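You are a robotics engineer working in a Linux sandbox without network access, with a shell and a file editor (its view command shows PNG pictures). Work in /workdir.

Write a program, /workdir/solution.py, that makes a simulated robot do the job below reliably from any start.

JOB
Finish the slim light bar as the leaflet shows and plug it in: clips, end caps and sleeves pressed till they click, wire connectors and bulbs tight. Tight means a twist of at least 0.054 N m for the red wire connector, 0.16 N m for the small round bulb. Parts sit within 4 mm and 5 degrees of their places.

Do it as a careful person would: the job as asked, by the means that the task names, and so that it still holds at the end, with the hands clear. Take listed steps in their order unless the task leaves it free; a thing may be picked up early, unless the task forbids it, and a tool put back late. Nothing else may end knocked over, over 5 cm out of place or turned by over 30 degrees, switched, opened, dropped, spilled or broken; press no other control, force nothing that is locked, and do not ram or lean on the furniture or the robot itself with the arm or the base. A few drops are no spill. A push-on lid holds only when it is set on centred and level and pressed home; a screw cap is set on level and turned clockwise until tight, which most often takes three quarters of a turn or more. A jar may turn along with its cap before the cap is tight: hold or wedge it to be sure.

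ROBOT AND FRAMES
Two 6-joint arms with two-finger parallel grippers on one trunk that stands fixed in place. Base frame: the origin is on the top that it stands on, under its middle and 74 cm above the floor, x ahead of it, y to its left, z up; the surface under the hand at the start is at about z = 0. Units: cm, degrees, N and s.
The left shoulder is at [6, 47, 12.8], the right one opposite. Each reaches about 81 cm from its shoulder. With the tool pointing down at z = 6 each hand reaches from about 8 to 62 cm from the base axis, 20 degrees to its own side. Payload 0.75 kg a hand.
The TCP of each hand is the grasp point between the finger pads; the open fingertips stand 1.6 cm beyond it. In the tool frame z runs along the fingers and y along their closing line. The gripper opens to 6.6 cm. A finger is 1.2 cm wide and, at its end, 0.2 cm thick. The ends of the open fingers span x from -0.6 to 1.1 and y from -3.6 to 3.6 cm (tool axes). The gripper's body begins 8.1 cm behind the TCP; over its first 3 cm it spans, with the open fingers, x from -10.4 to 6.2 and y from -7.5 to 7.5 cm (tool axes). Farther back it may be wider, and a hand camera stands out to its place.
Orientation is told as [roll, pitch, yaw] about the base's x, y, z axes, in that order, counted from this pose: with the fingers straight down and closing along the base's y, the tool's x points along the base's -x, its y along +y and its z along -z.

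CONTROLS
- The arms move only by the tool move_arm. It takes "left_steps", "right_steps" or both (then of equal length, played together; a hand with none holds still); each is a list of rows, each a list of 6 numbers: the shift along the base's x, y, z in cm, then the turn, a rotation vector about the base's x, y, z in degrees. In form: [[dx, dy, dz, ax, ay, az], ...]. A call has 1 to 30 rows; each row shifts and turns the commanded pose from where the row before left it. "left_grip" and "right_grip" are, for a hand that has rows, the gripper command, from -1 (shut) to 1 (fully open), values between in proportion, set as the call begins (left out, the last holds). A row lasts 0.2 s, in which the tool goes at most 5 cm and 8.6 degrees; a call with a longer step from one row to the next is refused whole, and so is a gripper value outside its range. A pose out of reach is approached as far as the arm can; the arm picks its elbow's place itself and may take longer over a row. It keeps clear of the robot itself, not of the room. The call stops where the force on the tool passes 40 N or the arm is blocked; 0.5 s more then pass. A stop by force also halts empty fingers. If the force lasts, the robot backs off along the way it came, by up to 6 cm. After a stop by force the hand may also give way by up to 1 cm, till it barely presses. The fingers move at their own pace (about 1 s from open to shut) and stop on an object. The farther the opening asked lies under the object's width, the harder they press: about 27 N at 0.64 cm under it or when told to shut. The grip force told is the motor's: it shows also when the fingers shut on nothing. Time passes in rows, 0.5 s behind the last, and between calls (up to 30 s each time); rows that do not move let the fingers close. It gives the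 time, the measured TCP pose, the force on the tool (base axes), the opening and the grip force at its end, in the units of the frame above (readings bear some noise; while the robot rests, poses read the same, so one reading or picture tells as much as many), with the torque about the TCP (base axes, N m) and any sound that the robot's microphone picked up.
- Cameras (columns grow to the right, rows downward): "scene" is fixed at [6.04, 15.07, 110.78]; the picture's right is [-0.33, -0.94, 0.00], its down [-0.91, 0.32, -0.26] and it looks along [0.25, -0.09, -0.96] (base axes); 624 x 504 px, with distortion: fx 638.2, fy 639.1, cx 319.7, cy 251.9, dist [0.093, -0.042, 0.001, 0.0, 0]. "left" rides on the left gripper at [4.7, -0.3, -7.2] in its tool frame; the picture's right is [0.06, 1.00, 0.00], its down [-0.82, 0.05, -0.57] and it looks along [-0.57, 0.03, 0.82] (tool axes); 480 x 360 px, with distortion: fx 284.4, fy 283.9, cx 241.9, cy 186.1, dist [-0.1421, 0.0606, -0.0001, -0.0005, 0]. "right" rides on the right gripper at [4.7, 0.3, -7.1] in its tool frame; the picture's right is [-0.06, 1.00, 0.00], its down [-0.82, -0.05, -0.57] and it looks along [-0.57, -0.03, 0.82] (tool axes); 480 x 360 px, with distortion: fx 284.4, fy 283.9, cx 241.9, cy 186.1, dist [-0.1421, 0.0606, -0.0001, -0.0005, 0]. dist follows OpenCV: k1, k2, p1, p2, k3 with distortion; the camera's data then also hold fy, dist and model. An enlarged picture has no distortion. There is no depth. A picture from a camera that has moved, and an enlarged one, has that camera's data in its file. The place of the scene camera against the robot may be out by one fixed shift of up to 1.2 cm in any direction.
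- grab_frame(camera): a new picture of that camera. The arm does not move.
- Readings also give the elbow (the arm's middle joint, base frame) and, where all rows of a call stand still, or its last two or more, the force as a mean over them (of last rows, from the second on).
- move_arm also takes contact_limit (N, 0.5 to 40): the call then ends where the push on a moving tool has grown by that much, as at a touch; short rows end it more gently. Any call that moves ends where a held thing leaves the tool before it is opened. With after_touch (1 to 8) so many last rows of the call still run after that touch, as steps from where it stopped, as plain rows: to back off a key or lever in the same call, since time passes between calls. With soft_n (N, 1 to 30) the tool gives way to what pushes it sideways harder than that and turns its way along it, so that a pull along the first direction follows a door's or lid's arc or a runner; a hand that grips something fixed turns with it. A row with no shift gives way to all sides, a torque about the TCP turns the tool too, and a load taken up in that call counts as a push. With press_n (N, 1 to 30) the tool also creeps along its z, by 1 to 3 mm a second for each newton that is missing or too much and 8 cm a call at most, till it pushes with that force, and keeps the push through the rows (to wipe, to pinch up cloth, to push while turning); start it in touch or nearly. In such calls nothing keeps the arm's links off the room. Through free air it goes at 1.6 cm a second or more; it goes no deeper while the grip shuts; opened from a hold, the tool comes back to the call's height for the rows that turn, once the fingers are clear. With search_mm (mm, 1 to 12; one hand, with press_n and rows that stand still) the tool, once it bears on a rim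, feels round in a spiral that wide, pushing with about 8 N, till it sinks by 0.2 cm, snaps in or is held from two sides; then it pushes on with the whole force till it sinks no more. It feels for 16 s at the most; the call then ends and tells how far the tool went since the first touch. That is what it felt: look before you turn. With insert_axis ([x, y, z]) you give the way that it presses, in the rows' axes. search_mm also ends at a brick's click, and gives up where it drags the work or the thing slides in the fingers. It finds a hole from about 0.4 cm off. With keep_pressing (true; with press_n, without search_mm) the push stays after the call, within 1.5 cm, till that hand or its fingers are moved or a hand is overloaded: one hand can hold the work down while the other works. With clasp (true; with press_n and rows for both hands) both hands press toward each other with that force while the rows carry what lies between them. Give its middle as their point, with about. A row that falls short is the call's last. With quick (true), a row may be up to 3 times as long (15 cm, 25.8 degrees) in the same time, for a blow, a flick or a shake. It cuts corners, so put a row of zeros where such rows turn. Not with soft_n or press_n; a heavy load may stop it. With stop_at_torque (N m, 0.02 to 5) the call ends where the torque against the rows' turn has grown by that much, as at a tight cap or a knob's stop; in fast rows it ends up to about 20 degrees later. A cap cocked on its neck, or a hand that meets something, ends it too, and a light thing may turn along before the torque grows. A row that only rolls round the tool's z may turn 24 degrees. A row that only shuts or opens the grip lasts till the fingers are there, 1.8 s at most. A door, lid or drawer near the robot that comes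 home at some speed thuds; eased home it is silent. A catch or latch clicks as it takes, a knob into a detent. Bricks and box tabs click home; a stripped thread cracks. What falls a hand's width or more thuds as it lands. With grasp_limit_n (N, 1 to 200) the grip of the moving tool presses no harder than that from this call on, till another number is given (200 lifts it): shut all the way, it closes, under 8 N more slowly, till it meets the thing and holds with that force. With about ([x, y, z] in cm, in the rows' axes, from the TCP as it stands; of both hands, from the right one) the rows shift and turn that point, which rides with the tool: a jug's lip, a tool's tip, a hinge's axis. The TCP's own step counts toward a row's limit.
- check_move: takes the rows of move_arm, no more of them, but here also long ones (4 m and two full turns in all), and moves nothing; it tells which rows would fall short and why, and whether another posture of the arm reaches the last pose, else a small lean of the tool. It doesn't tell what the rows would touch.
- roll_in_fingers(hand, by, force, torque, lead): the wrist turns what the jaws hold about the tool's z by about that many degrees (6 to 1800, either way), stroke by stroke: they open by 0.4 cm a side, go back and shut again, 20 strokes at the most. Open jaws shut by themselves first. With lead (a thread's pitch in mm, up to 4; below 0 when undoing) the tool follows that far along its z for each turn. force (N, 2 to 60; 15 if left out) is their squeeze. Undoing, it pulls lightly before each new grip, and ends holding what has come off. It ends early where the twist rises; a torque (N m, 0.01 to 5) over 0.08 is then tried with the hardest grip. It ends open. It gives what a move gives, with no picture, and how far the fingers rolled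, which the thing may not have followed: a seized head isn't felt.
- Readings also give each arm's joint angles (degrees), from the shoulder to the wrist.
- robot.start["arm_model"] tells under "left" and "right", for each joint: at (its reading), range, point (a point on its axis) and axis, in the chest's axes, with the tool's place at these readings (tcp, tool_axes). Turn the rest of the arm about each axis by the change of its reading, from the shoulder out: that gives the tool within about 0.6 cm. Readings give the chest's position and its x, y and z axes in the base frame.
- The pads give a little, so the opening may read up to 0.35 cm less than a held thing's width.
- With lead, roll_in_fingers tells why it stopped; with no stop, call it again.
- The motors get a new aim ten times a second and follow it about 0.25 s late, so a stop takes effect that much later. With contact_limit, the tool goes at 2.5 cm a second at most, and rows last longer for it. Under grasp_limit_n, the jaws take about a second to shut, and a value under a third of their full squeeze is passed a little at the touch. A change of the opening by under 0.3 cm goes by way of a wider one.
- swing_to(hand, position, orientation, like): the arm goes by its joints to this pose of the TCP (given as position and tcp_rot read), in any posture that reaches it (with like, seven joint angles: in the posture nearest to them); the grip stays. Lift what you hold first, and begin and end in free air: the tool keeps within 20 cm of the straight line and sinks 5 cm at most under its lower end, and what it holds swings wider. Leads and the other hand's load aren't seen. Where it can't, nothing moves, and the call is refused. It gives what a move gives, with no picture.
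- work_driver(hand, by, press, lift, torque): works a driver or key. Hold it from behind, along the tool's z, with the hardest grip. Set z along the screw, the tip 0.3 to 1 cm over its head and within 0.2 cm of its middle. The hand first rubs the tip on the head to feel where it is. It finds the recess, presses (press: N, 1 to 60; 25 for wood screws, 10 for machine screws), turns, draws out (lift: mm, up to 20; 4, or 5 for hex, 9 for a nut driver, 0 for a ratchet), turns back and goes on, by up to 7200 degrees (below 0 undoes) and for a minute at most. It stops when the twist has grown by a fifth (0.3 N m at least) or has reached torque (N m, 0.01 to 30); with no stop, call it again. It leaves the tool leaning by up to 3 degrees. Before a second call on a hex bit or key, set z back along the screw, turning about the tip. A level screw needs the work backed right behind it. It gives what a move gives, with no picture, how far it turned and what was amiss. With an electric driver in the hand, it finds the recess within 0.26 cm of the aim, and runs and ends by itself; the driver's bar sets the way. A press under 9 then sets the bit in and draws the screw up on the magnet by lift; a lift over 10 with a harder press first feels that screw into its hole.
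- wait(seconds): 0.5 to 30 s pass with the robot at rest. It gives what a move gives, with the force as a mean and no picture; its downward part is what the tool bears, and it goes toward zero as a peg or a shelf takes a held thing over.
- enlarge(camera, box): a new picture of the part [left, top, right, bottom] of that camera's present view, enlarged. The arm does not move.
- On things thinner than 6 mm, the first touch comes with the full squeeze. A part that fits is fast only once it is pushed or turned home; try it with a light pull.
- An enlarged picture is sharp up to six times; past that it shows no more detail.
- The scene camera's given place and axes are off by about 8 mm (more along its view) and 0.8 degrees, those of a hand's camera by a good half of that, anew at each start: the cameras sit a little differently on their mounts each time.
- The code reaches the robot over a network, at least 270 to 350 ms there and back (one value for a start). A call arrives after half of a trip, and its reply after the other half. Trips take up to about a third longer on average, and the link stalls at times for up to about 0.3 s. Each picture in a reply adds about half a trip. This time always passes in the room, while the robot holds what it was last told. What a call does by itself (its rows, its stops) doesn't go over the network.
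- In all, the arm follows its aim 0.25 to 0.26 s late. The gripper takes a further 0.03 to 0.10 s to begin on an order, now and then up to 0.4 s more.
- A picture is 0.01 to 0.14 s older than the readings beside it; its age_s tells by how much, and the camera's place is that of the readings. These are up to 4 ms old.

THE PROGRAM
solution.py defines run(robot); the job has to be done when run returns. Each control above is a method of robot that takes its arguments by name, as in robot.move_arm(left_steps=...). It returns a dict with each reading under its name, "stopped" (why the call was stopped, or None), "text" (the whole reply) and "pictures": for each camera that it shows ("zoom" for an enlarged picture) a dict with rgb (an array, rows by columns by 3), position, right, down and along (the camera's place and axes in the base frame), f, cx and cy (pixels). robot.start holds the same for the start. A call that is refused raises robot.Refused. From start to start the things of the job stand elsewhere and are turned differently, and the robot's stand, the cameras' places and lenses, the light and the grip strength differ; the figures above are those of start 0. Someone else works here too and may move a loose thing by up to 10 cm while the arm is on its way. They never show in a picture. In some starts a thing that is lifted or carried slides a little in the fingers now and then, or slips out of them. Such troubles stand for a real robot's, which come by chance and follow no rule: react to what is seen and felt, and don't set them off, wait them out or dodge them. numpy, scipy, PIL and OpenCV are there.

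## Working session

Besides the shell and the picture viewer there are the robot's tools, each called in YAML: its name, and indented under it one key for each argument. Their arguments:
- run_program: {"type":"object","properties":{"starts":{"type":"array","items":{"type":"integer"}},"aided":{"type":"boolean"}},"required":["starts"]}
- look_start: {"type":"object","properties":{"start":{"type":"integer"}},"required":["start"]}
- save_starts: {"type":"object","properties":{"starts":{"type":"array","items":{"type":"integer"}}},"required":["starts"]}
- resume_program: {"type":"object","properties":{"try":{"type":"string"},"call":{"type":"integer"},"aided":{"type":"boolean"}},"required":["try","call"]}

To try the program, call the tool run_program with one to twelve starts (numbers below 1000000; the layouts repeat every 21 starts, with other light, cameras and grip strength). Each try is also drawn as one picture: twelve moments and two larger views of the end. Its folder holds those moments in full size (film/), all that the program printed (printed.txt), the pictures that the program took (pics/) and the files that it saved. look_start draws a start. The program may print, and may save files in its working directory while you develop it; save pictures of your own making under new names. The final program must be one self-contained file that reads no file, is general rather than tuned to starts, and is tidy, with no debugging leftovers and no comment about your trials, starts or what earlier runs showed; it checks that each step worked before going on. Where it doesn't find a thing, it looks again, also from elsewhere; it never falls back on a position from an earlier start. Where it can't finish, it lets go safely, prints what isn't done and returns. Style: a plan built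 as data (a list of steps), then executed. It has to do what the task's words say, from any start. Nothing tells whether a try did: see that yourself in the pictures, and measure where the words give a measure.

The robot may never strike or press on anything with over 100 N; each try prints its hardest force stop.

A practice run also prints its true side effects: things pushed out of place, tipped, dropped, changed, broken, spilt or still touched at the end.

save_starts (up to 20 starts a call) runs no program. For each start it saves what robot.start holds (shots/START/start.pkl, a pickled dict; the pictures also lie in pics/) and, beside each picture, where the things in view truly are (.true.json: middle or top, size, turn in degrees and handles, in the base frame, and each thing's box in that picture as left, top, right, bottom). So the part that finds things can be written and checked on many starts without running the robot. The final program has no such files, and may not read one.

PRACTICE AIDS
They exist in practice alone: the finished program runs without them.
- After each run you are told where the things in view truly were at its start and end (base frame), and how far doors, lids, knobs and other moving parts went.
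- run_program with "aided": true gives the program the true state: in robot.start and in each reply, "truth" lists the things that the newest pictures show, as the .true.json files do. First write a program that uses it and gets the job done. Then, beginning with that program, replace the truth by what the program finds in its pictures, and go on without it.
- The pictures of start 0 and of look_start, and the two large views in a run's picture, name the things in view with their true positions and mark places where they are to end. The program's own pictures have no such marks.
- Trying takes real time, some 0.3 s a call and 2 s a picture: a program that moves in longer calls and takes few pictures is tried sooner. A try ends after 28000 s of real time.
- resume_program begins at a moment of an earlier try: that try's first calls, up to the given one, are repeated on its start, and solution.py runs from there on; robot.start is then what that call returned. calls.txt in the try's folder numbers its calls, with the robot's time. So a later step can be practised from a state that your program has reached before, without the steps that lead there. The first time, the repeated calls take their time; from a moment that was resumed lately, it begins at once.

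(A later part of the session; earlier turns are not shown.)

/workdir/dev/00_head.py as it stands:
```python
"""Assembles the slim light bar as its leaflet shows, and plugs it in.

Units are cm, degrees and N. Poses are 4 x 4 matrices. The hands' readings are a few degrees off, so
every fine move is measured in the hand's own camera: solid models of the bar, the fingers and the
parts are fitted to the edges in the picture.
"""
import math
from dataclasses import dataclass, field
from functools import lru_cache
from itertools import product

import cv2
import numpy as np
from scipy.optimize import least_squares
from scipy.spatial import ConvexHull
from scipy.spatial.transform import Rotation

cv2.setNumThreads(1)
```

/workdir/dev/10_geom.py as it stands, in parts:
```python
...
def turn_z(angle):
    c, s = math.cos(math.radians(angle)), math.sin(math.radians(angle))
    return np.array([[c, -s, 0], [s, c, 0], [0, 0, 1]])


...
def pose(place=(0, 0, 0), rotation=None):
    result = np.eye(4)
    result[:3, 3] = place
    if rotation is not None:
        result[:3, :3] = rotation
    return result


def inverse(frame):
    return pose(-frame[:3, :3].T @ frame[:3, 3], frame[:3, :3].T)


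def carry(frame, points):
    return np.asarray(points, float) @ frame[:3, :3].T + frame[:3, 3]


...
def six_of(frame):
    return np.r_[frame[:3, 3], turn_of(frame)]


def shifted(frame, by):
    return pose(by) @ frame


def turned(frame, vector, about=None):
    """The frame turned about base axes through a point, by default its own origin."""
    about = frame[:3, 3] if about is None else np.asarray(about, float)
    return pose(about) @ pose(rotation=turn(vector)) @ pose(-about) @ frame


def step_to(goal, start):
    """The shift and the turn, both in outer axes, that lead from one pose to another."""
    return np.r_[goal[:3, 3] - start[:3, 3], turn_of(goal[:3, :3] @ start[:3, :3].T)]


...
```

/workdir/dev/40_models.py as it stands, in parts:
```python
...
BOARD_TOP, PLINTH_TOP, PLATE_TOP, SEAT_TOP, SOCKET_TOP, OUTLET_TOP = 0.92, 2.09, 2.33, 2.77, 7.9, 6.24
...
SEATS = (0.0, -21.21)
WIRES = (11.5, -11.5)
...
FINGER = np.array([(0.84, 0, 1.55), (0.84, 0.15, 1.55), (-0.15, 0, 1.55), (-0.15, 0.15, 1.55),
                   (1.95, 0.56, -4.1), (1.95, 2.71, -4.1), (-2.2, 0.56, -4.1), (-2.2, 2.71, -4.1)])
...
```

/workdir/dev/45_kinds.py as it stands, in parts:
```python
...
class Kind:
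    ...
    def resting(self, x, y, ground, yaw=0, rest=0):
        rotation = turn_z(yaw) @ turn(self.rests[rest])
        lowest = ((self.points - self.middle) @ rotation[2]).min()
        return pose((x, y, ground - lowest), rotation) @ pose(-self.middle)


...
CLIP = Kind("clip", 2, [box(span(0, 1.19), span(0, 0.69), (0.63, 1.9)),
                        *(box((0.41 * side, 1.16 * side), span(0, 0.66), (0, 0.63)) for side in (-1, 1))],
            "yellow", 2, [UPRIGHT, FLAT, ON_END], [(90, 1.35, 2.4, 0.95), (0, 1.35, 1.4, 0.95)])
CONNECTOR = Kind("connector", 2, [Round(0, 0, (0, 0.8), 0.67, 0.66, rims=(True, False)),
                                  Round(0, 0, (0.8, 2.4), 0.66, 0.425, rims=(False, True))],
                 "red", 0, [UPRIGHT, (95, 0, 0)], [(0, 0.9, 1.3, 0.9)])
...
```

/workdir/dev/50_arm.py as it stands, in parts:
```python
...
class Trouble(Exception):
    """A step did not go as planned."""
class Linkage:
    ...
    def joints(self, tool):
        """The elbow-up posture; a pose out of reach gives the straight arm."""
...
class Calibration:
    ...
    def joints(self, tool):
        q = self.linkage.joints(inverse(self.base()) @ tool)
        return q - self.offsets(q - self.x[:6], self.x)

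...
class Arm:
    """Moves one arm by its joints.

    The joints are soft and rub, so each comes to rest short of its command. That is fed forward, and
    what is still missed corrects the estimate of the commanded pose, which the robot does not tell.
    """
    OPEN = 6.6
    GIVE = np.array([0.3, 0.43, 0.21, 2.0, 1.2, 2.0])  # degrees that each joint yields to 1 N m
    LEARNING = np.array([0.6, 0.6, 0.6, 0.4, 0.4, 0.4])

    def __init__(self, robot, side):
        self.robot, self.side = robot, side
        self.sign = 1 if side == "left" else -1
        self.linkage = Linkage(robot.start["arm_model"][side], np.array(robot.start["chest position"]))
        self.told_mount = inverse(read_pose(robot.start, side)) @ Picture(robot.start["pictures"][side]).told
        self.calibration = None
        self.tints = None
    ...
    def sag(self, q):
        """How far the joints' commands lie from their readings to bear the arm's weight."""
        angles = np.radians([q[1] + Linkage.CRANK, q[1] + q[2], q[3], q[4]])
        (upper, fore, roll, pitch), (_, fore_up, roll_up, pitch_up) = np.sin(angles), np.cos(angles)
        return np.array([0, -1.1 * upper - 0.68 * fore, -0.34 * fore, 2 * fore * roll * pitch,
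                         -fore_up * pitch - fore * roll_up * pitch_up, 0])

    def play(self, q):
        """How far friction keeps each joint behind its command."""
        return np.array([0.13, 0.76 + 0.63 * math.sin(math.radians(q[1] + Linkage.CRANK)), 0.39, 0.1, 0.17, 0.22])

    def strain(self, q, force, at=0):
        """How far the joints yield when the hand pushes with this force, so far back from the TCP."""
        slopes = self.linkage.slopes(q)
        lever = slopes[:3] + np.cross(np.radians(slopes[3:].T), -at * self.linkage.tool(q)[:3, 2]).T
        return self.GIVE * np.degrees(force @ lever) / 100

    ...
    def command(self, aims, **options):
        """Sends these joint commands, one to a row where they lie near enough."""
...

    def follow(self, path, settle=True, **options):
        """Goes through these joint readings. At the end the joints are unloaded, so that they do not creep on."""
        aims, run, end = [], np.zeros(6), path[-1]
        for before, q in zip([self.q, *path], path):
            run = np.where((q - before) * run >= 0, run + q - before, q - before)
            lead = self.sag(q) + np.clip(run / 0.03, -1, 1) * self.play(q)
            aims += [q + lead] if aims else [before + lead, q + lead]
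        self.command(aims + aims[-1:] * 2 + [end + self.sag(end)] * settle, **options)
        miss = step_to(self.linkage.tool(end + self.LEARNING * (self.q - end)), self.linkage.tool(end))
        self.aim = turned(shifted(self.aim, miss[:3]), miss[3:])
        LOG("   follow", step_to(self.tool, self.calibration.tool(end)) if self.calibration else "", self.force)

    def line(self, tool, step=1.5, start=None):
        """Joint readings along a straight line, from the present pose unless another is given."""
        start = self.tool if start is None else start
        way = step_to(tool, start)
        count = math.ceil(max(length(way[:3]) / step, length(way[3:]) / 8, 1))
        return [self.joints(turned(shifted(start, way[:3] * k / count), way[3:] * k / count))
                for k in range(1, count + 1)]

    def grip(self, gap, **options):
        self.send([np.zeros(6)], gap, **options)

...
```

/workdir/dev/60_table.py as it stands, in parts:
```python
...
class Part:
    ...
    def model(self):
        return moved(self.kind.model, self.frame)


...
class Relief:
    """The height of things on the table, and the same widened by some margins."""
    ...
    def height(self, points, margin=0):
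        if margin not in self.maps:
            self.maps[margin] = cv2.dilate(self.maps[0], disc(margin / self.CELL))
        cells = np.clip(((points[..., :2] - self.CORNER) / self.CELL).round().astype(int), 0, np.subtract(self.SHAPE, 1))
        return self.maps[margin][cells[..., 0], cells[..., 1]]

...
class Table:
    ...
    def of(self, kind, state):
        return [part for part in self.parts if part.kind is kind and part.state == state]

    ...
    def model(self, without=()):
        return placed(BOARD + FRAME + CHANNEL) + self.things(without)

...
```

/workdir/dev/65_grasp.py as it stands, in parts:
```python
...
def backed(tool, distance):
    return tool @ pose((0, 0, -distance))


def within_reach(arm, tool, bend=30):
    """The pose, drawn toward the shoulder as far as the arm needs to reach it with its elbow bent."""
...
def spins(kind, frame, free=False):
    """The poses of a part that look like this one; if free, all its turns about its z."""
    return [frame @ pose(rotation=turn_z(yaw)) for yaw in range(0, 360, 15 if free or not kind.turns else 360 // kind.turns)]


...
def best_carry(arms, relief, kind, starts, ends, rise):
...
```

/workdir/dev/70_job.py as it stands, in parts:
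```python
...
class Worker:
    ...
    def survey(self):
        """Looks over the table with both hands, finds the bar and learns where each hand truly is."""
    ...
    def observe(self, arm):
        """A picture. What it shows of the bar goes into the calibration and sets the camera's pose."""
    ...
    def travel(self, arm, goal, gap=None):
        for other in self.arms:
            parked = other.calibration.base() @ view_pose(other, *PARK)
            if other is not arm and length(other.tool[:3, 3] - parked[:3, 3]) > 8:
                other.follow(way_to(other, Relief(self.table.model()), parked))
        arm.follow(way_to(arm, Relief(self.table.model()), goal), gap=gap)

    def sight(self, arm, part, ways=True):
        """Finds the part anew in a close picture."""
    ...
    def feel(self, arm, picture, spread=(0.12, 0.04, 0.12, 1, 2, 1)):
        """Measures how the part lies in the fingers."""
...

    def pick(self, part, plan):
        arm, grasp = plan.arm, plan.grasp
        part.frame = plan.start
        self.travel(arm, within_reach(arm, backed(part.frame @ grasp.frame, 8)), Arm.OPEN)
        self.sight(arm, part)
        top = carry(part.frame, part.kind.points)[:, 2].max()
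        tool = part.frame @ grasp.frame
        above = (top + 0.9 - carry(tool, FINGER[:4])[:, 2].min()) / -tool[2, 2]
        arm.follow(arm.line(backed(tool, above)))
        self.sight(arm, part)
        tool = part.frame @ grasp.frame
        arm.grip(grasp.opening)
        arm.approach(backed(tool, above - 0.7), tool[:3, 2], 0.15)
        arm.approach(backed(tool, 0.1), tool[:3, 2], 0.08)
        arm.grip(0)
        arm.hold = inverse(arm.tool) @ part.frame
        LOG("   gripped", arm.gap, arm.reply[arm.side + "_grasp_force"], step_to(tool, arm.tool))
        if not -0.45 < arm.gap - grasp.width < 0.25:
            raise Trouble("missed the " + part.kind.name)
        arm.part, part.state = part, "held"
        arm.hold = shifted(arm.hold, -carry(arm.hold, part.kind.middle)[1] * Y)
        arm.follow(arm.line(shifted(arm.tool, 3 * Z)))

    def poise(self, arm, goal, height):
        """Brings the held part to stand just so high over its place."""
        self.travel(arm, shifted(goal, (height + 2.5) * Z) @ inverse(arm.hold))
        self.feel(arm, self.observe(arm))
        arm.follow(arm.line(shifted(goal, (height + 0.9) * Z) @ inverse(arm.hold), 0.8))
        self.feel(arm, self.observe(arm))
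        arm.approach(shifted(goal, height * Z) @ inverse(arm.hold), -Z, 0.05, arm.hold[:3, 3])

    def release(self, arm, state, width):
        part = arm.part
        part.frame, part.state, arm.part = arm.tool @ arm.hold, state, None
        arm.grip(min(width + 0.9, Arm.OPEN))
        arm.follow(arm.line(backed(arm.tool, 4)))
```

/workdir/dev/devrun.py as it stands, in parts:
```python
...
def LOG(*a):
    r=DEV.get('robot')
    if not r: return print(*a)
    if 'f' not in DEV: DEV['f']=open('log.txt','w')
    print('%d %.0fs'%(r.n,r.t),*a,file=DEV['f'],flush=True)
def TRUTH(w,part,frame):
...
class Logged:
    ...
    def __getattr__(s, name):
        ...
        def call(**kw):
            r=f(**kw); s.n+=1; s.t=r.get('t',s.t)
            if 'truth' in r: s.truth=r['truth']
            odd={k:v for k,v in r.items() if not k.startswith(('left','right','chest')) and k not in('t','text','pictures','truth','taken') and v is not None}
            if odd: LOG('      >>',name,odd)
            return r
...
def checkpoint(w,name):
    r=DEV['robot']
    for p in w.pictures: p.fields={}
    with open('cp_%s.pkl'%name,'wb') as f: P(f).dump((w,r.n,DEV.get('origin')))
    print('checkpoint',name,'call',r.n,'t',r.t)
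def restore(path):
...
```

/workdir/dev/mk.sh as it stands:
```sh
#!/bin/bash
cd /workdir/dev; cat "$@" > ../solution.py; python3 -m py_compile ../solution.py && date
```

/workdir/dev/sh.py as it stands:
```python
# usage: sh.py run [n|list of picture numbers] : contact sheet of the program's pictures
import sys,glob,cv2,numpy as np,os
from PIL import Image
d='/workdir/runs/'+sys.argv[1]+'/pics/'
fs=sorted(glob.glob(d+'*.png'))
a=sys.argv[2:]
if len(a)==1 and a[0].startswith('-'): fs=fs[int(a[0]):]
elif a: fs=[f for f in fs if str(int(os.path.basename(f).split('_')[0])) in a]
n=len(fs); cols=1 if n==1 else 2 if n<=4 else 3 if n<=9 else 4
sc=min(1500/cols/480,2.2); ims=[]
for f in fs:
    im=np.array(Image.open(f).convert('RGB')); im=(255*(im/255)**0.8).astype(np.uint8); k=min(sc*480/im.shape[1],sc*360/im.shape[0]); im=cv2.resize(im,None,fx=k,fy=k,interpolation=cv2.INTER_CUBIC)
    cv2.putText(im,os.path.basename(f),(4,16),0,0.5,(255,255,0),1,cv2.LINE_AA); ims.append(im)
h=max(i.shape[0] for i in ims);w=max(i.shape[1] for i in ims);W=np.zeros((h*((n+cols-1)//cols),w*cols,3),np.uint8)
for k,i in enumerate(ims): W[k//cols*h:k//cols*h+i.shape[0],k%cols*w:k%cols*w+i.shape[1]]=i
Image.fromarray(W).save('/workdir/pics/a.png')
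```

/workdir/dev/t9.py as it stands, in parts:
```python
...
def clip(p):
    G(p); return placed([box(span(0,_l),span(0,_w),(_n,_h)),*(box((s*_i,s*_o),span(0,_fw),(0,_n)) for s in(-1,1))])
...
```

View /workdir/pics/a.png

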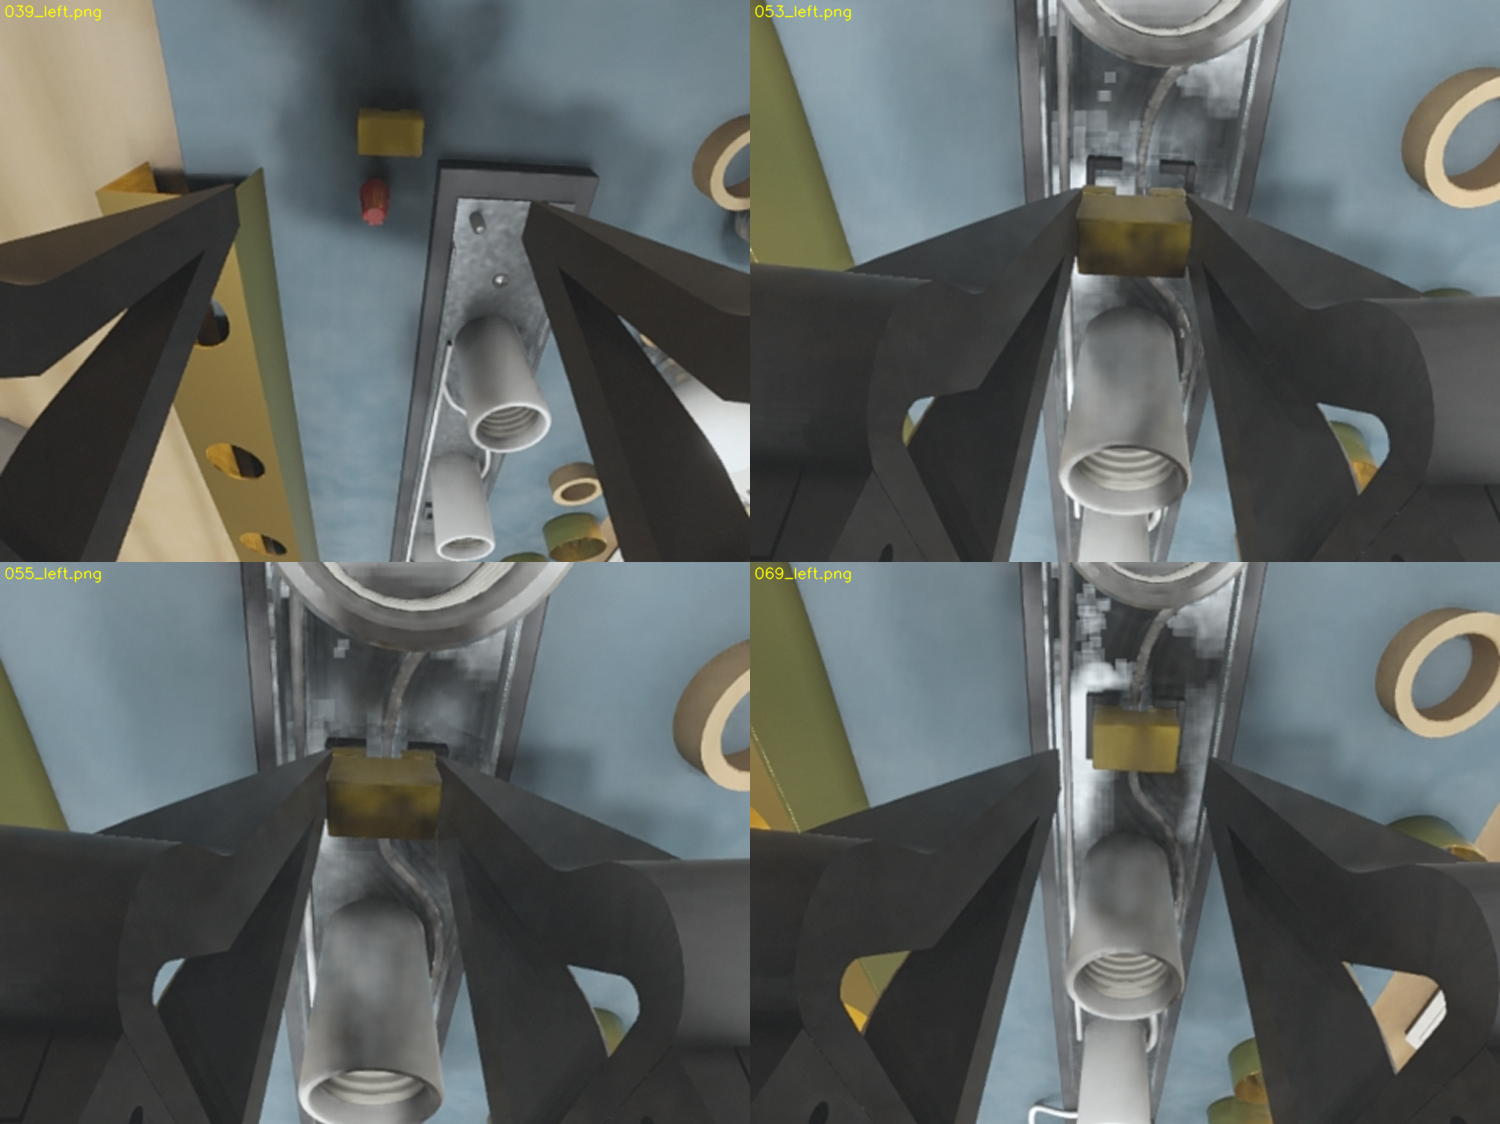

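```bash
cd /workdir/dev; python3 - <<'EOF'
s=open('50_arm.py').read()
i=s.index('    def follow(self, path, settle'); j=s.index('    def line(self, tool')
new='''    def leading(self, path):
        """The joint commands for a path of joint readings, after one that takes up the play."""
        aims, run = [], np.zeros(6)
        for before, q in zip([self.q, *path], path):
            run = np.where((q - before) * run >= 0, run + q - before, q - before)
            lead = self.sag(q) + np.clip(run / 0.03, -1, 1) * self.play(q)
            aims += [q + lead] if aims else [before + lead, q + lead]
        return aims

    def follow(self, path, **options):
        """Goes through these joint readings. At the end the joints are unloaded, so that they do not creep on."""
        aims, end = self.leading(path), path[-1]
        self.command(aims + aims[-1:] * 2 + [end + self.sag(end)], **options)
        miss = step_to(self.linkage.tool(end + self.LEARNING * np.clip(self.q - end, -1, 1)), self.linkage.tool(end))
        self.aim = turned(shifted(self.aim, miss[:3]), miss[3:])
        LOG("   follow", step_to(self.tool, self.calibration.tool(end)) if self.calibration else "", self.force)

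    def push(self, tool, force, rub=0):
        """Sinks to a pose and pushes down there with a force, rubbing in circles that wide; then lets up."""
        end = self.joints(tool)
        sinking = np.clip((self.joints(shifted(tool, -Z)) - end) / 0.3, -1, 1) * self.play(end)
        aims = self.leading(self.line(tool, 0.25))
        pushing = end + self.sag(end) + sinking + self.strain(end, -force * Z)
        aims += list(np.linspace(aims[-1], pushing, 2 + int(force / 3))[1:]) + [pushing] * 2
        for angle in np.arange(0, 720, 45) if rub else ():
            aside = turn_z(angle)[:, 0] * min(angle / 360, 1)
            aims.append(pushing + self.joints(shifted(tool, rub * aside)) - end + self.strain(end, 0.4 * force * aside))
        self.command(aims + [end + self.sag(end)])

'''
open('50_arm.py','w').write(s[:i]+new+s[j:])
s=open('70_job.py').read()
i=s.index('    def pick(self, part, plan):')
new='''    def pick(self, part, plan):
        arm, grasp = plan.arm, plan.grasp
        part.frame = plan.start
        self.travel(arm, within_reach(arm, backed(part.frame @ grasp.frame, 8)), Arm.OPEN)
        self.sight(arm, part)
        top = carry(part.frame, part.kind.points)[:, 2].max()
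        tool = part.frame @ grasp.frame
        above = (top + 0.9 - carry(tool, FINGER[:4])[:, 2].min()) / -tool[2, 2]
        arm.follow(arm.line(backed(tool, above)))
        self.sight(arm, part)
        tool = part.frame @ grasp.frame
        arm.follow(arm.line(backed(tool, above - 0.5), 0.2), gap=grasp.opening)
        arm.follow(arm.line(tool, 0.5))
        arm.grip(0)
        arm.hold = inverse(arm.tool) @ part.frame
        LOG("   gripped", arm.gap, arm.reply[arm.side + "_grasp_force"], step_to(arm.tool, tool))
        if not -0.45 < arm.gap - grasp.width < 0.25:
            raise Trouble("missed the " + part.kind.name)
        arm.part, part.state = part, "held"
        arm.hold = shifted(arm.hold, -carry(arm.hold, part.kind.middle)[1] * Y)
        arm.follow(arm.line(shifted(arm.tool, 3 * Z)))

    def poise(self, arm, goal, height):
        """Brings the held part to stand just so high over its place."""
        self.travel(arm, shifted(goal, (height + 2) * Z) @ inverse(arm.hold))
        for extra in (0.8, 0):
            self.feel(arm, self.observe(arm))
            arm.follow(arm.line(shifted(goal, (height + extra) * Z) @ inverse(arm.hold), 0.5))
        self.feel(arm, self.observe(arm))

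    def release(self, arm, state):
        part = arm.part
        part.frame, part.state, arm.part = arm.held, state, None
        arm.grip(min(arm.gap + 1.1, Arm.OPEN))
        arm.follow(arm.line(backed(arm.tool, 4)))

    def stations(self, part, relief):
        """Clear, level spots between the arms, the best first."""
        table = self.table
        spots = carry(table.base, list(product(np.arange(11, 32, 1.5), np.arange(-12, 13, 1.5), [0])))
        spots[:, 2] = table.floors.height(spots)
        level = np.all([table.floors.height(spots + 2.2 * turn_z(a)[:, 0]) == spots[:, 2] for a in range(0, 360, 45)], 0)
        room = sum(relief.height(spots, margin) <= spots[:, 2] + 1 for margin in (3, 4, 5, 6.5, 8))
        cost = np.linalg.norm(spots - carry(table.base, (21, 0, 0)), axis=1) / 5 - room
        return [spots[i] for i in np.argsort(cost) if level[i] and room[i]]

    def route(self, part, ends, rise):
        """The carries that bring a part to its place: one, or two with a put-down between them."""
        kind, relief = part.kind, Relief(self.table.model([part]))
        starts = spins(kind, part.frame)
        routes = [[best_carry(self.arms, relief, kind, starts, ends, rise)]]
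        if routes[0][0].cost > 8:
            for spot, yaw in product(self.stations(part, relief)[:1], range(0, 180, 30) if kind.turns else [0]):
                between = spins(kind, kind.resting(*spot, yaw))
                routes.append([best_carry(self.arms, relief, kind, starts, between, 3),
                               best_carry(self.arms, relief, kind, between, ends, rise)])
        return min(routes, key=cost_of)

    def put_down(self, arm, goal):
        self.poise(arm, goal, 0.6)
        arm.push(goal @ inverse(arm.hold), 2)
        LOG("   put down", step_to(arm.held, goal))
        self.release(arm, "loose")

    def fetch(self, kind, goal, rise):
        """Picks up the part that is most easily brought to this place. Gives the last carry."""
        while True:
            routes = {part: self.route(part, spins(kind, goal), rise) for part in self.table.of(kind, "loose")}
            part = min(routes, key=lambda part: cost_of(routes[part]))
            LOG("route", kind.name, part.middle, [(c.cost, c.arm and (c.arm.side, six_of(c.grasp.frame))) for c in routes[part]])
            first = routes[part][0]
            self.pick(part, first)
            if len(routes[part]) == 1:
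                return first
            self.put_down(first.arm, first.end)


def cost_of(route):
    return sum(leg.cost + 4 for leg in route)
'''
open('70_job.py','w').write(s[:i]+new)
EOF
cat > e11.py <<'EOF'
def seat(w,kind,goal,entry,forces=(4,10,20)):
    plan=w.fetch(kind,goal,entry+1); arm=plan.arm
    w.poise(arm,plan.end,entry+0.4); arm.clicked=False
    for f in forces:
        arm.push(plan.end@inverse(arm.hold),f); LOG('push',f,step_to(arm.held,plan.end),arm.force,arm.clicked,TRUTH(w,arm.part,arm.held))
        if arm.clicked: break
    w.feel(arm,w.observe(arm)); LOG('end',step_to(arm.held,plan.end))
    w.release(arm,'fitted'); w.observe(arm)
def run(robot):
    robot=Logged(robot); w=Worker(robot); w.survey(); checkpoint(w,'survey')
    for y in SEATS: seat(w,CLIP,pose((0,y,PLATE_TOP)),0.44)
    checkpoint(w,'clips')
    plan=w.fetch(CONNECTOR,pose((0,WIRES[0],3.0)),2.5); w.poise(plan.arm,plan.end,1.8); checkpoint(w,'conn')
EOF
./mk.sh [0-9]*.py devrun.py e11.py
```

```text
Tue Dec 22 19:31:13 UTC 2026
```

run_program:
  starts: [0]
  aided: true

```text
start 0: the program crashed; ended at 141 s after 46 calls; force stops 1, the hardest at 40 N; side effects: vb clip0 is still touched; picture: runs/019_start0/film.png
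truly, at the start (base frame, cm): brass cover middle [22.2, 0.8, 2.2], turned 91.0 degrees; yellow cord clip middle [18.5, 34.2, 1.0], turned 158.0 degrees; red wire connector middle [15.9, 13.4, 1.2], turned -175.0 degrees; black end cap middle [42.7, 33.4, 2.7], turned 101.0 degrees; yellow cord clip middle [30.3, 26.0, 1.9], turned -90.0 degrees; red wire connector middle [29.8, 23.0, 2.1], turned 94.0 degrees; brass sleeve middle [48.2, -7.4, 2.0], turned -109.0 degrees; small round bulb middle [43.3, 40.5, 4.0], turned -109.0 degrees; brass sleeve middle [45.8, -15.2, 2.0], turned -90.0 degrees; small round bulb middle [48.0, 23.2, 4.9], turned -160.0 degrees; brass sleeve middle [45.8, -23.5, 2.0], turned -90.0 degrees; small round bulb middle [46.7, 14.3, 4.9], turned 106.0 degrees; brass sleeve middle [45.8, -31.8, 2.0], turned -90.0 degrees; small round bulb middle [49.2, 5.2, 4.9], turned -11.0 degrees; light bar plug middle [23.6, -32.9, 1.7], turned 180.0 degrees; light bar kit board middle [36.3, -3.5, 1.2], turned -90.0 degrees
truly, at the end (base frame, cm): brass cover middle [22.2, 0.8, 2.2], turned 91.0 degrees; yellow cord clip middle [35.8, -1.5, 3.3], turned 90.0 degrees; red wire connector middle [15.9, 13.4, 1.2], turned -175.0 degrees; black end cap middle [42.7, 33.4, 2.7], turned 101.0 degrees; yellow cord clip middle [30.3, 26.0, 1.9], turned -90.0 degrees; black end cap middle [50.4, -37.6, 2.7], turned 65.0 degrees; brass sleeve middle [48.2, -7.4, 2.0], turned -109.0 degrees; small round bulb middle [43.3, 40.5, 4.0], turned -109.0 degrees; brass sleeve middle [45.8, -15.2, 2.0], turned -90.0 degrees; small round bulb middle [48.0, 23.2, 4.9], turned -160.0 degrees; brass sleeve middle [45.8, -23.5, 2.0], turned -90.0 degrees; small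 round bulb middle [46.7, 14.3, 4.9], turned 106.0 degrees; brass sleeve middle [45.8, -31.8, 2.0], turned -90.0 degrees; small round bulb middle [49.2, 5.2, 4.9], turned -11.0 degrees; light bar plug middle [23.6, -32.9, 1.7], turned 180.0 degrees; light bar kit board middle [36.3, -3.5, 1.2], turned -90.0 degrees
checkpoint survey call 27 t 67.5
Traceback (most recent call last):
  File "solution.py", line 1450, in run
    for y in SEATS: seat(w,CLIP,pose((0,y,PLATE_TOP)),0.44)
                    ~~~~^^^^^^^^^^^^^^^^^^^^^^^^^^^^^^^^^^^
  File "solution.py", line 1444, in seat
    arm.push(plan.end@inverse(arm.hold),f); LOG('push',f,step_to(arm.held,plan.end),arm.force,arm.clicked,TRUTH(w,arm.part,arm.held))
    ~~~~~~~~^^^^^^^^^^^^^^^^^^^^^^^^^^^^^^
  File "solution.py", line 832, in push
    self.command(aims + [end + self.sag(end)])
    ~~~~~~~~~~~~^^^^^^^^^^^^^^^^^^^^^^^^^^^^^^
  File "solution.py", line 803, in command
    self.send(rows[first:first + 30], **options)
    ~~~~~~~~~^^^^^^^^^^^^^^^^^^^^^^^^^^^^^^^^^^^
  File "solution.py", line 791, in send
    raise Trouble("the arm was stopped: " + self.reply["stopped"])
<run_path>.Trouble: the arm was stopped: stopped in row 11 (left hand): the force on the tool passed its limit at 40 N (the readings are from after the stop); the commanded pose is now the measured one
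```

```bash
cd /workdir/runs/019_start0; tail -n +27 log.txt | cut -c1-220
```

```text
27 68s route clip [-17.27  35.64   1.04] [(np.float64(2.7370928788754134), ('left', array([   0.  ,    0.  ,    2.6 ,  127.28, -127.28,   -0.  ])))]
29 105s    follow [-0.05  0.04  0.02  0.18  0.16  0.12] [ 3.7 -5.4  1.3]
30 105s    bar 0.85/360/0.7 [ 0.04 -0.09  0.06  0.08 -0.06 -0.04]
30 105s    sight 0.77 [-0.07  0.05 -0.01  0.02 -0.   -2.52] true-est [0.04 0.01 0.07] yaw 158.0/-112.5 tilt 0.0/0.0
31 109s    follow [-0.05  0.13  0.02  0.2   0.09 -0.19] [ 0.4  2.5 -3.5]
32 109s    bar 0.76/126/1.3 [-0.   -0.12 -0.02 -0.15  0.09  0.04]
32 109s    sight 0.58 [-0.01 -0.04 -0.02 -0.06  0.02  0.74] true-est [0.05 0.05 0.08] yaw 158.0/-111.8 tilt 0.0/0.1
33 112s    follow [-0.07 -0.02  0.03 -0.15 -0.04 -0.18] [ 0.8 -1.7  0.9]
34 114s    follow [ 0.01  0.03 -0.01 -0.05  0.03 -0.11] [ 1.  -2.3 -1.4]
35 116s    gripped 2.3 27.3 [-0.    0.02 -0.01 -0.1   0.16 -0.21]
36 118s    follow [-0.16  0.14 -0.09  0.28 -0.03  0.39] [-1.  -0.2 -3.2]
38 126s    follow [ 0.1  -0.08 -0.17 -0.06  0.24 -0.16] [-2.   4.6 -3.5]
39 126s    bar 0.80/465/0.7 [ 0.09  0.    0.04 -0.02 -0.06 -0.02]
39 126s    feel 0.76/53/0.5 [-0.06 -0.01  0.02 -0.02 -0.58 -0.01] true-est [0.03 0.02 0.13] yaw 89.0/179.9 tilt 0.0/0.6
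40 129s    follow [-0.01  0.07  0.03 -0.02  0.09  0.03] [ 3.  -2.9 -0.7]
41 129s    bar 0.79/444/0.5 [-0.    0.01 -0.   -0.06 -0.06 -0.04]
41 129s    feel 0.72/47/0.2 [-0.01  0.    0.02 -0.06  0.08  0.11] true-est [0.   0.04 0.17] yaw 89.0/179.9 tilt 1.0/0.0
42 132s    follow [ 0.01  0.04  0.13  0.14  0.01 -0.11] [-1.3  1.1 -1.3]
43 132s    bar 0.80/432/0.7 [ 0.02  0.01 -0.01 -0.09 -0.13 -0.01]
43 132s    feel 0.72/45/0.4 [-0.03  0.01  0.03 -0.17 -0.54  0.13] true-est [-0.02  0.08  0.18] yaw 89.0/179.8 tilt 1.0/0.4
44 135s push 4 [ 0.   -0.08 -0.11 -0.12  0.02  0.25] [-14.8  22.7  -3.9] False true-est [-0.    0.07  0.13] yaw 90.0/-179.7 tilt 1.0/0.1
45 138s push 10 [-0.02 -0.01 -0.05 -0.02  0.12 -0.05] [-10.4  17.3  -2.7] False true-est [0.02 0.01 0.17] yaw 90.0/180.0 tilt 1.0/0.1
46 141s       >> move_arm {'stopped': 'stopped in row 11 (left hand): the force on the tool passed its limit at 40 N (the readings are from after the stop); the commanded pose is now the measured one', 'heard': 'snap', '
```

```bash
cd /workdir/dev; python3 - <<'EOF'
s=open('50_arm.py').read()
i=s.index('    def push(self'); j=s.index('    def line(self, tool')
new='''    def push(self, tool, force, rub=0):
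        """Sinks to a pose and pushes down there with a force, rubbing in circles that wide; then lets up."""
        end = self.joints(tool)
        aims = self.leading(self.line(tool, 0.25))
        pushing = end + self.sag(end) + self.strain(end, -(force + self.FRICTION) * Z)
        aims += list(np.linspace(aims[-1], pushing, 2 + int(force / 4))[1:]) + [pushing] * 2
        for angle in np.arange(0, 720, 45) if rub else ():
            aside = turn_z(angle)[:, 0] * min(angle / 360, 1)
            aims.append(pushing + self.joints(shifted(tool, rub * aside)) - end + self.strain(end, 0.4 * force * aside))
        with suppress(Trouble):  # friction counts toward the force limit, so a firm push may end in a stop
            self.command(aims + [end + self.sag(end)])

'''
s=s[:i]+new+s[j:]
s=s.replace("    LEARNING =","    FRICTION = 5  # N of a push that the joints' friction takes\n    LEARNING =")
open('50_arm.py','w').write(s)
s=open('00_head.py').read()
s=s.replace("import math\n","import math\nfrom contextlib import suppress\n")
open('00_head.py','w').write(s)
s=open('devrun.py').read()
s=s.replace("if odd: LOG('      >>',name,odd)","odd={k:v for k,v in odd.items() if not k.startswith(('stops so','stopped in'))}\n            if odd: LOG('      >>',name,odd)")
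s+='''def seat(w,kind,goal,entry,forces=(4,10,14,18,24)):
    plan=w.fetch(kind,goal,entry+1); arm=plan.arm
    w.poise(arm,plan.end,entry+0.4); arm.clicked=False
    for f in forces:
        arm.push(plan.end@inverse(arm.hold),f); LOG('push',f,step_to(arm.held,plan.end),arm.force,arm.clicked,TRUTH(w,arm.part,arm.held))
        if arm.clicked: break
    w.feel(arm,w.observe(arm)); LOG('end',step_to(arm.held,plan.end))
    w.release(arm,'fitted'); w.observe(arm)
'''
open('devrun.py','w').write(s)
EOF
cat > e11.py <<'EOF'
def run(robot):
    robot=Logged(robot); w=restore('/workdir/runs/019_start0/cp_survey.pkl')
    for y in SEATS: seat(w,CLIP,pose((0,y,PLATE_TOP)),0.44)
    checkpoint(w,'clips')
    plan=w.fetch(CONNECTOR,pose((0,WIRES[0],3.0)),2.5); w.poise(plan.arm,plan.end,1.8); checkpoint(w,'conn')
EOF
./mk.sh [0-9]*.py devrun.py e11.py
```

```text
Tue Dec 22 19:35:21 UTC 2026
```

resume_program:
  try: "019_start0"
  call: 27
  aided: true

```text
start 0: the program crashed; ended at 175 s after 46 calls; force stops 1, the hardest at 40 N; side effects: none; picture: runs/020_start0/film.png
truly, at the start (base frame, cm): brass cover middle [22.2, 0.8, 2.2], turned 91.0 degrees; yellow cord clip middle [18.5, 34.2, 1.0], turned 158.0 degrees; red wire connector middle [15.9, 13.4, 1.2], turned -175.0 degrees; black end cap middle [42.7, 33.4, 2.7], turned 101.0 degrees; yellow cord clip middle [30.3, 26.0, 1.9], turned -90.0 degrees; red wire connector middle [29.8, 23.0, 2.1], turned 94.0 degrees; brass sleeve middle [48.2, -7.4, 2.0], turned -109.0 degrees; small round bulb middle [43.3, 40.5, 4.0], turned -109.0 degrees; brass sleeve middle [45.8, -15.2, 2.0], turned -90.0 degrees; small round bulb middle [48.0, 23.2, 4.9], turned -160.0 degrees; brass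 sleeve middle [45.8, -23.5, 2.0], turned -90.0 degrees; small round bulb middle [46.7, 14.3, 4.9], turned 106.0 degrees; brass sleeve middle [45.8, -31.8, 2.0], turned -90.0 degrees; small round bulb middle [49.2, 5.2, 4.9], turned -11.0 degrees; light bar plug middle [23.6, -32.9, 1.7], turned 180.0 degrees; light bar kit board middle [36.3, -3.5, 1.2], turned -90.0 degrees
truly, at the end (base frame, cm): brass cover middle [22.2, 0.8, 2.2], turned 91.0 degrees; yellow cord clip middle [35.8, -1.5, 3.3], turned 90.0 degrees; red wire connector middle [15.9, 13.4, 1.2], turned -175.0 degrees; black end cap middle [42.7, 33.4, 2.7], turned 101.0 degrees; yellow cord clip middle [8.7, -3.8, 1.0], turned -92.0 degrees; red wire connector middle [29.8, 23.0, 2.1], turned 94.0 degrees; black end cap middle [50.4, -37.6, 2.7], turned 65.0 degrees; brass sleeve middle [48.2, -7.4, 2.0], turned -109.0 degrees; small round bulb middle [43.3, 40.5, 4.0], turned -109.0 degrees; brass sleeve middle [45.8, -15.2, 2.0], turned -90.0 degrees; small round bulb middle [48.0, 23.2, 4.9], turned -160.0 degrees; brass sleeve middle [45.8, -23.5, 2.0], turned -90.0 degrees; small round bulb middle [46.7, 14.3, 4.9], turned 106.0 degrees; brass sleeve middle [45.8, -31.8, 2.0], turned -90.0 degrees; small round bulb middle [49.2, 5.2, 4.9], turned -11.0 degrees; light bar plug middle [23.6, -32.9, 1.7], turned 180.0 degrees
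Traceback (most recent call last):
  File "solution.py", line 1453, in run
    for y in SEATS: seat(w,CLIP,pose((0,y,PLATE_TOP)),0.44)
                    ~~~~^^^^^^^^^^^^^^^^^^^^^^^^^^^^^^^^^^^
  File "solution.py", line 1444, in seat
    plan=w.fetch(kind,goal,entry+1); arm=plan.arm
  File "solution.py", line 1378, in fetch
    self.pick(part, first)
    ~~~~~~~~~^^^^^^^^^^^^^
  File "solution.py", line 1316, in pick
    self.sight(arm, part)
    ~~~~~~~~~~^^^^^^^^^^^
  File "solution.py", line 1294, in sight
    raise Trouble("lost sight of the " + part.kind.name)
<run_path>.Trouble: lost sight of the clip
```

```bash
cd /workdir/runs/020_start0; grep -v "follow\|   bar" log.txt | cut -c1-220
```

```text
27 0s route clip [-17.27  35.64   1.04] [(np.float64(2.7370928788754134), ('left', array([   0.  ,    0.  ,    2.6 ,  127.28, -127.28,   -0.  ])))]
30 77s    sight 0.74 [-0.08  0.05 -0.01 -0.01  0.02 -1.64] true-est [0.05 0.01 0.07] yaw 158.0/-111.7 tilt 0.0/0.0
32 81s    sight 0.63 [ 0.04 -0.05 -0.01 -0.05 -0.02  0.26] true-est [0.01 0.06 0.08] yaw 158.0/-111.4 tilt 0.0/0.1
35 88s    gripped 2.26 26.8 [-0.09  0.01 -0.04  0.03  0.14 -0.01]
39 98s    feel 0.76/47/0.4 [-0.01 -0.    0.03 -0.07 -0.05  0.23] true-est [-0.05  0.11  0.13] yaw 89.0/179.8 tilt 1.0/0.3
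41 101s    feel 0.75/46/0.2 [-0.01 -0.    0.01 -0.05 -0.17  0.17] true-est [0.03 0.07 0.15] yaw 90.0/180.0 tilt 1.0/0.4
43 104s    feel 0.80/50/0.3 [-0.02  0.    0.02 -0.04 -0.27  0.12] true-est [-0.   0.1 -0.1] yaw 90.0/179.9 tilt 0.0/0.3
44 108s push 4 [-0.05 -0.03  0.13 -0.01  0.04  0.05] [ 3.7 -6.3  0.7] False true-est [0.05 0.13 0.19] yaw 90.0/-180.0 tilt 0.0/0.0
45 110s push 10 [-0.06  0.01  0.   -0.01  0.04 -0.06] [ 3.5 -4.9 -1.9] False true-est [-0.04  0.09  0.22] yaw 90.0/179.9 tilt 0.0/0.0
46 113s push 14 [-0.04  0.03 -0.05 -0.01  0.04 -0.16] [-8.  13.2 -5.5] False true-est [0.04 0.07 0.17] yaw 90.0/179.8 tilt 0.0/0.0
47 116s       >> move_arm {'stopped': 'stopped in row 8 (left hand): the force on the tool passed its limit at 40 N (the readings are from after the stop); the commanded pose is now the measured one', 'heard': 'snap'}
47 116s push 18 [-0.02 -0.03 -0.19 -0.01 -0.06 -0.06] [ 4.7 -7.9  2.6] True true-est [0.02 0.03 0.21] yaw 90.0/179.9 tilt 0.0/0.1
48 116s    feel 0.65/41/0.2 [-0.    0.01 -0.02 -0.1  -0.07  0.1 ] true-est [0.01 0.04 0.18] yaw 90.0/179.8 tilt 0.0/0.2
48 116s end [-0.   -0.04 -0.16 -0.09 -0.17 -0.15]
51 121s route clip [-5.48 27.5   1.96] [(np.float64(0.9095032565882186), ('left', array([   0.  ,    0.  ,    2.3 ,  127.28, -127.28,   -0.  ]))), (np.float64(1.1394341776009678), ('right', array([   0.  ,    0.  ,    2.
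53 127s    sight 0.73 [-0.04  0.01 -0.   -0.05  0.03  2.4 ] true-est [ 0.02 -0.01  0.03] yaw -90.0/-179.3 tilt 0.0/0.1
55 130s    sight 0.68 [ 0.    0.    0.01 -0.13  0.08 -0.77] true-est [ 0.02 -0.02  0.03] yaw -90.0/179.9 tilt 0.0/0.1
58 137s    gripped 2.28 26.8 [-0.05  0.03  0.    0.04  0.1   0.21]
61 145s    feel 0.76/52/0.9 [-0.07 -0.01  0.09 -0.07 -0.41  0.01] true-est [ 0.05 -0.05  0.2 ] yaw -90.0/179.8 tilt 0.0/0.3
63 148s    feel 0.77/53/0.2 [-0.01  0.01  0.02 -0.14 -0.24  0.  ] true-est [0.   0.07 0.11] yaw -90.0/-179.8 tilt 1.0/0.2
65 151s    feel 0.78/53/0.2 [-0.01  0.    0.01 -0.07 -0.24 -0.07] true-est [-0.01  0.05  0.17] yaw -90.0/-179.8 tilt 1.0/0.4
66 154s    put down [ 0.03  0.   -0.16 -0.08 -0.06 -0.08]
68 158s route clip [-24.97  -7.41   0.88] [(np.float64(1.1389143322569886), ('right', array([   0.  ,    0.  ,    2.6 ,  127.28, -127.28,   -0.  ])))]
71 170s    sight 0.80 [ 0.09 -0.2  -0.01 -0.03 -0.01 -0.21] true-est [-0.11  0.31  0.23] yaw -90.0/-0.3 tilt 0.0/0.1
73 174s    sight -0.03 [ 1.02  0.71  0.01 -0.01  0.01  4.88] true-est [-3.23  4.6   0.22] yaw -92.0/4.6 tilt 0.0/0.1
```

```bash
cd /workdir/dev; python3 sh.py 020_start0 -4; ls ../runs/020_start0/pics | tail -5
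```

```text
085_left.png
093_right.json
093_right.png
096_right.json
096_right.png
```

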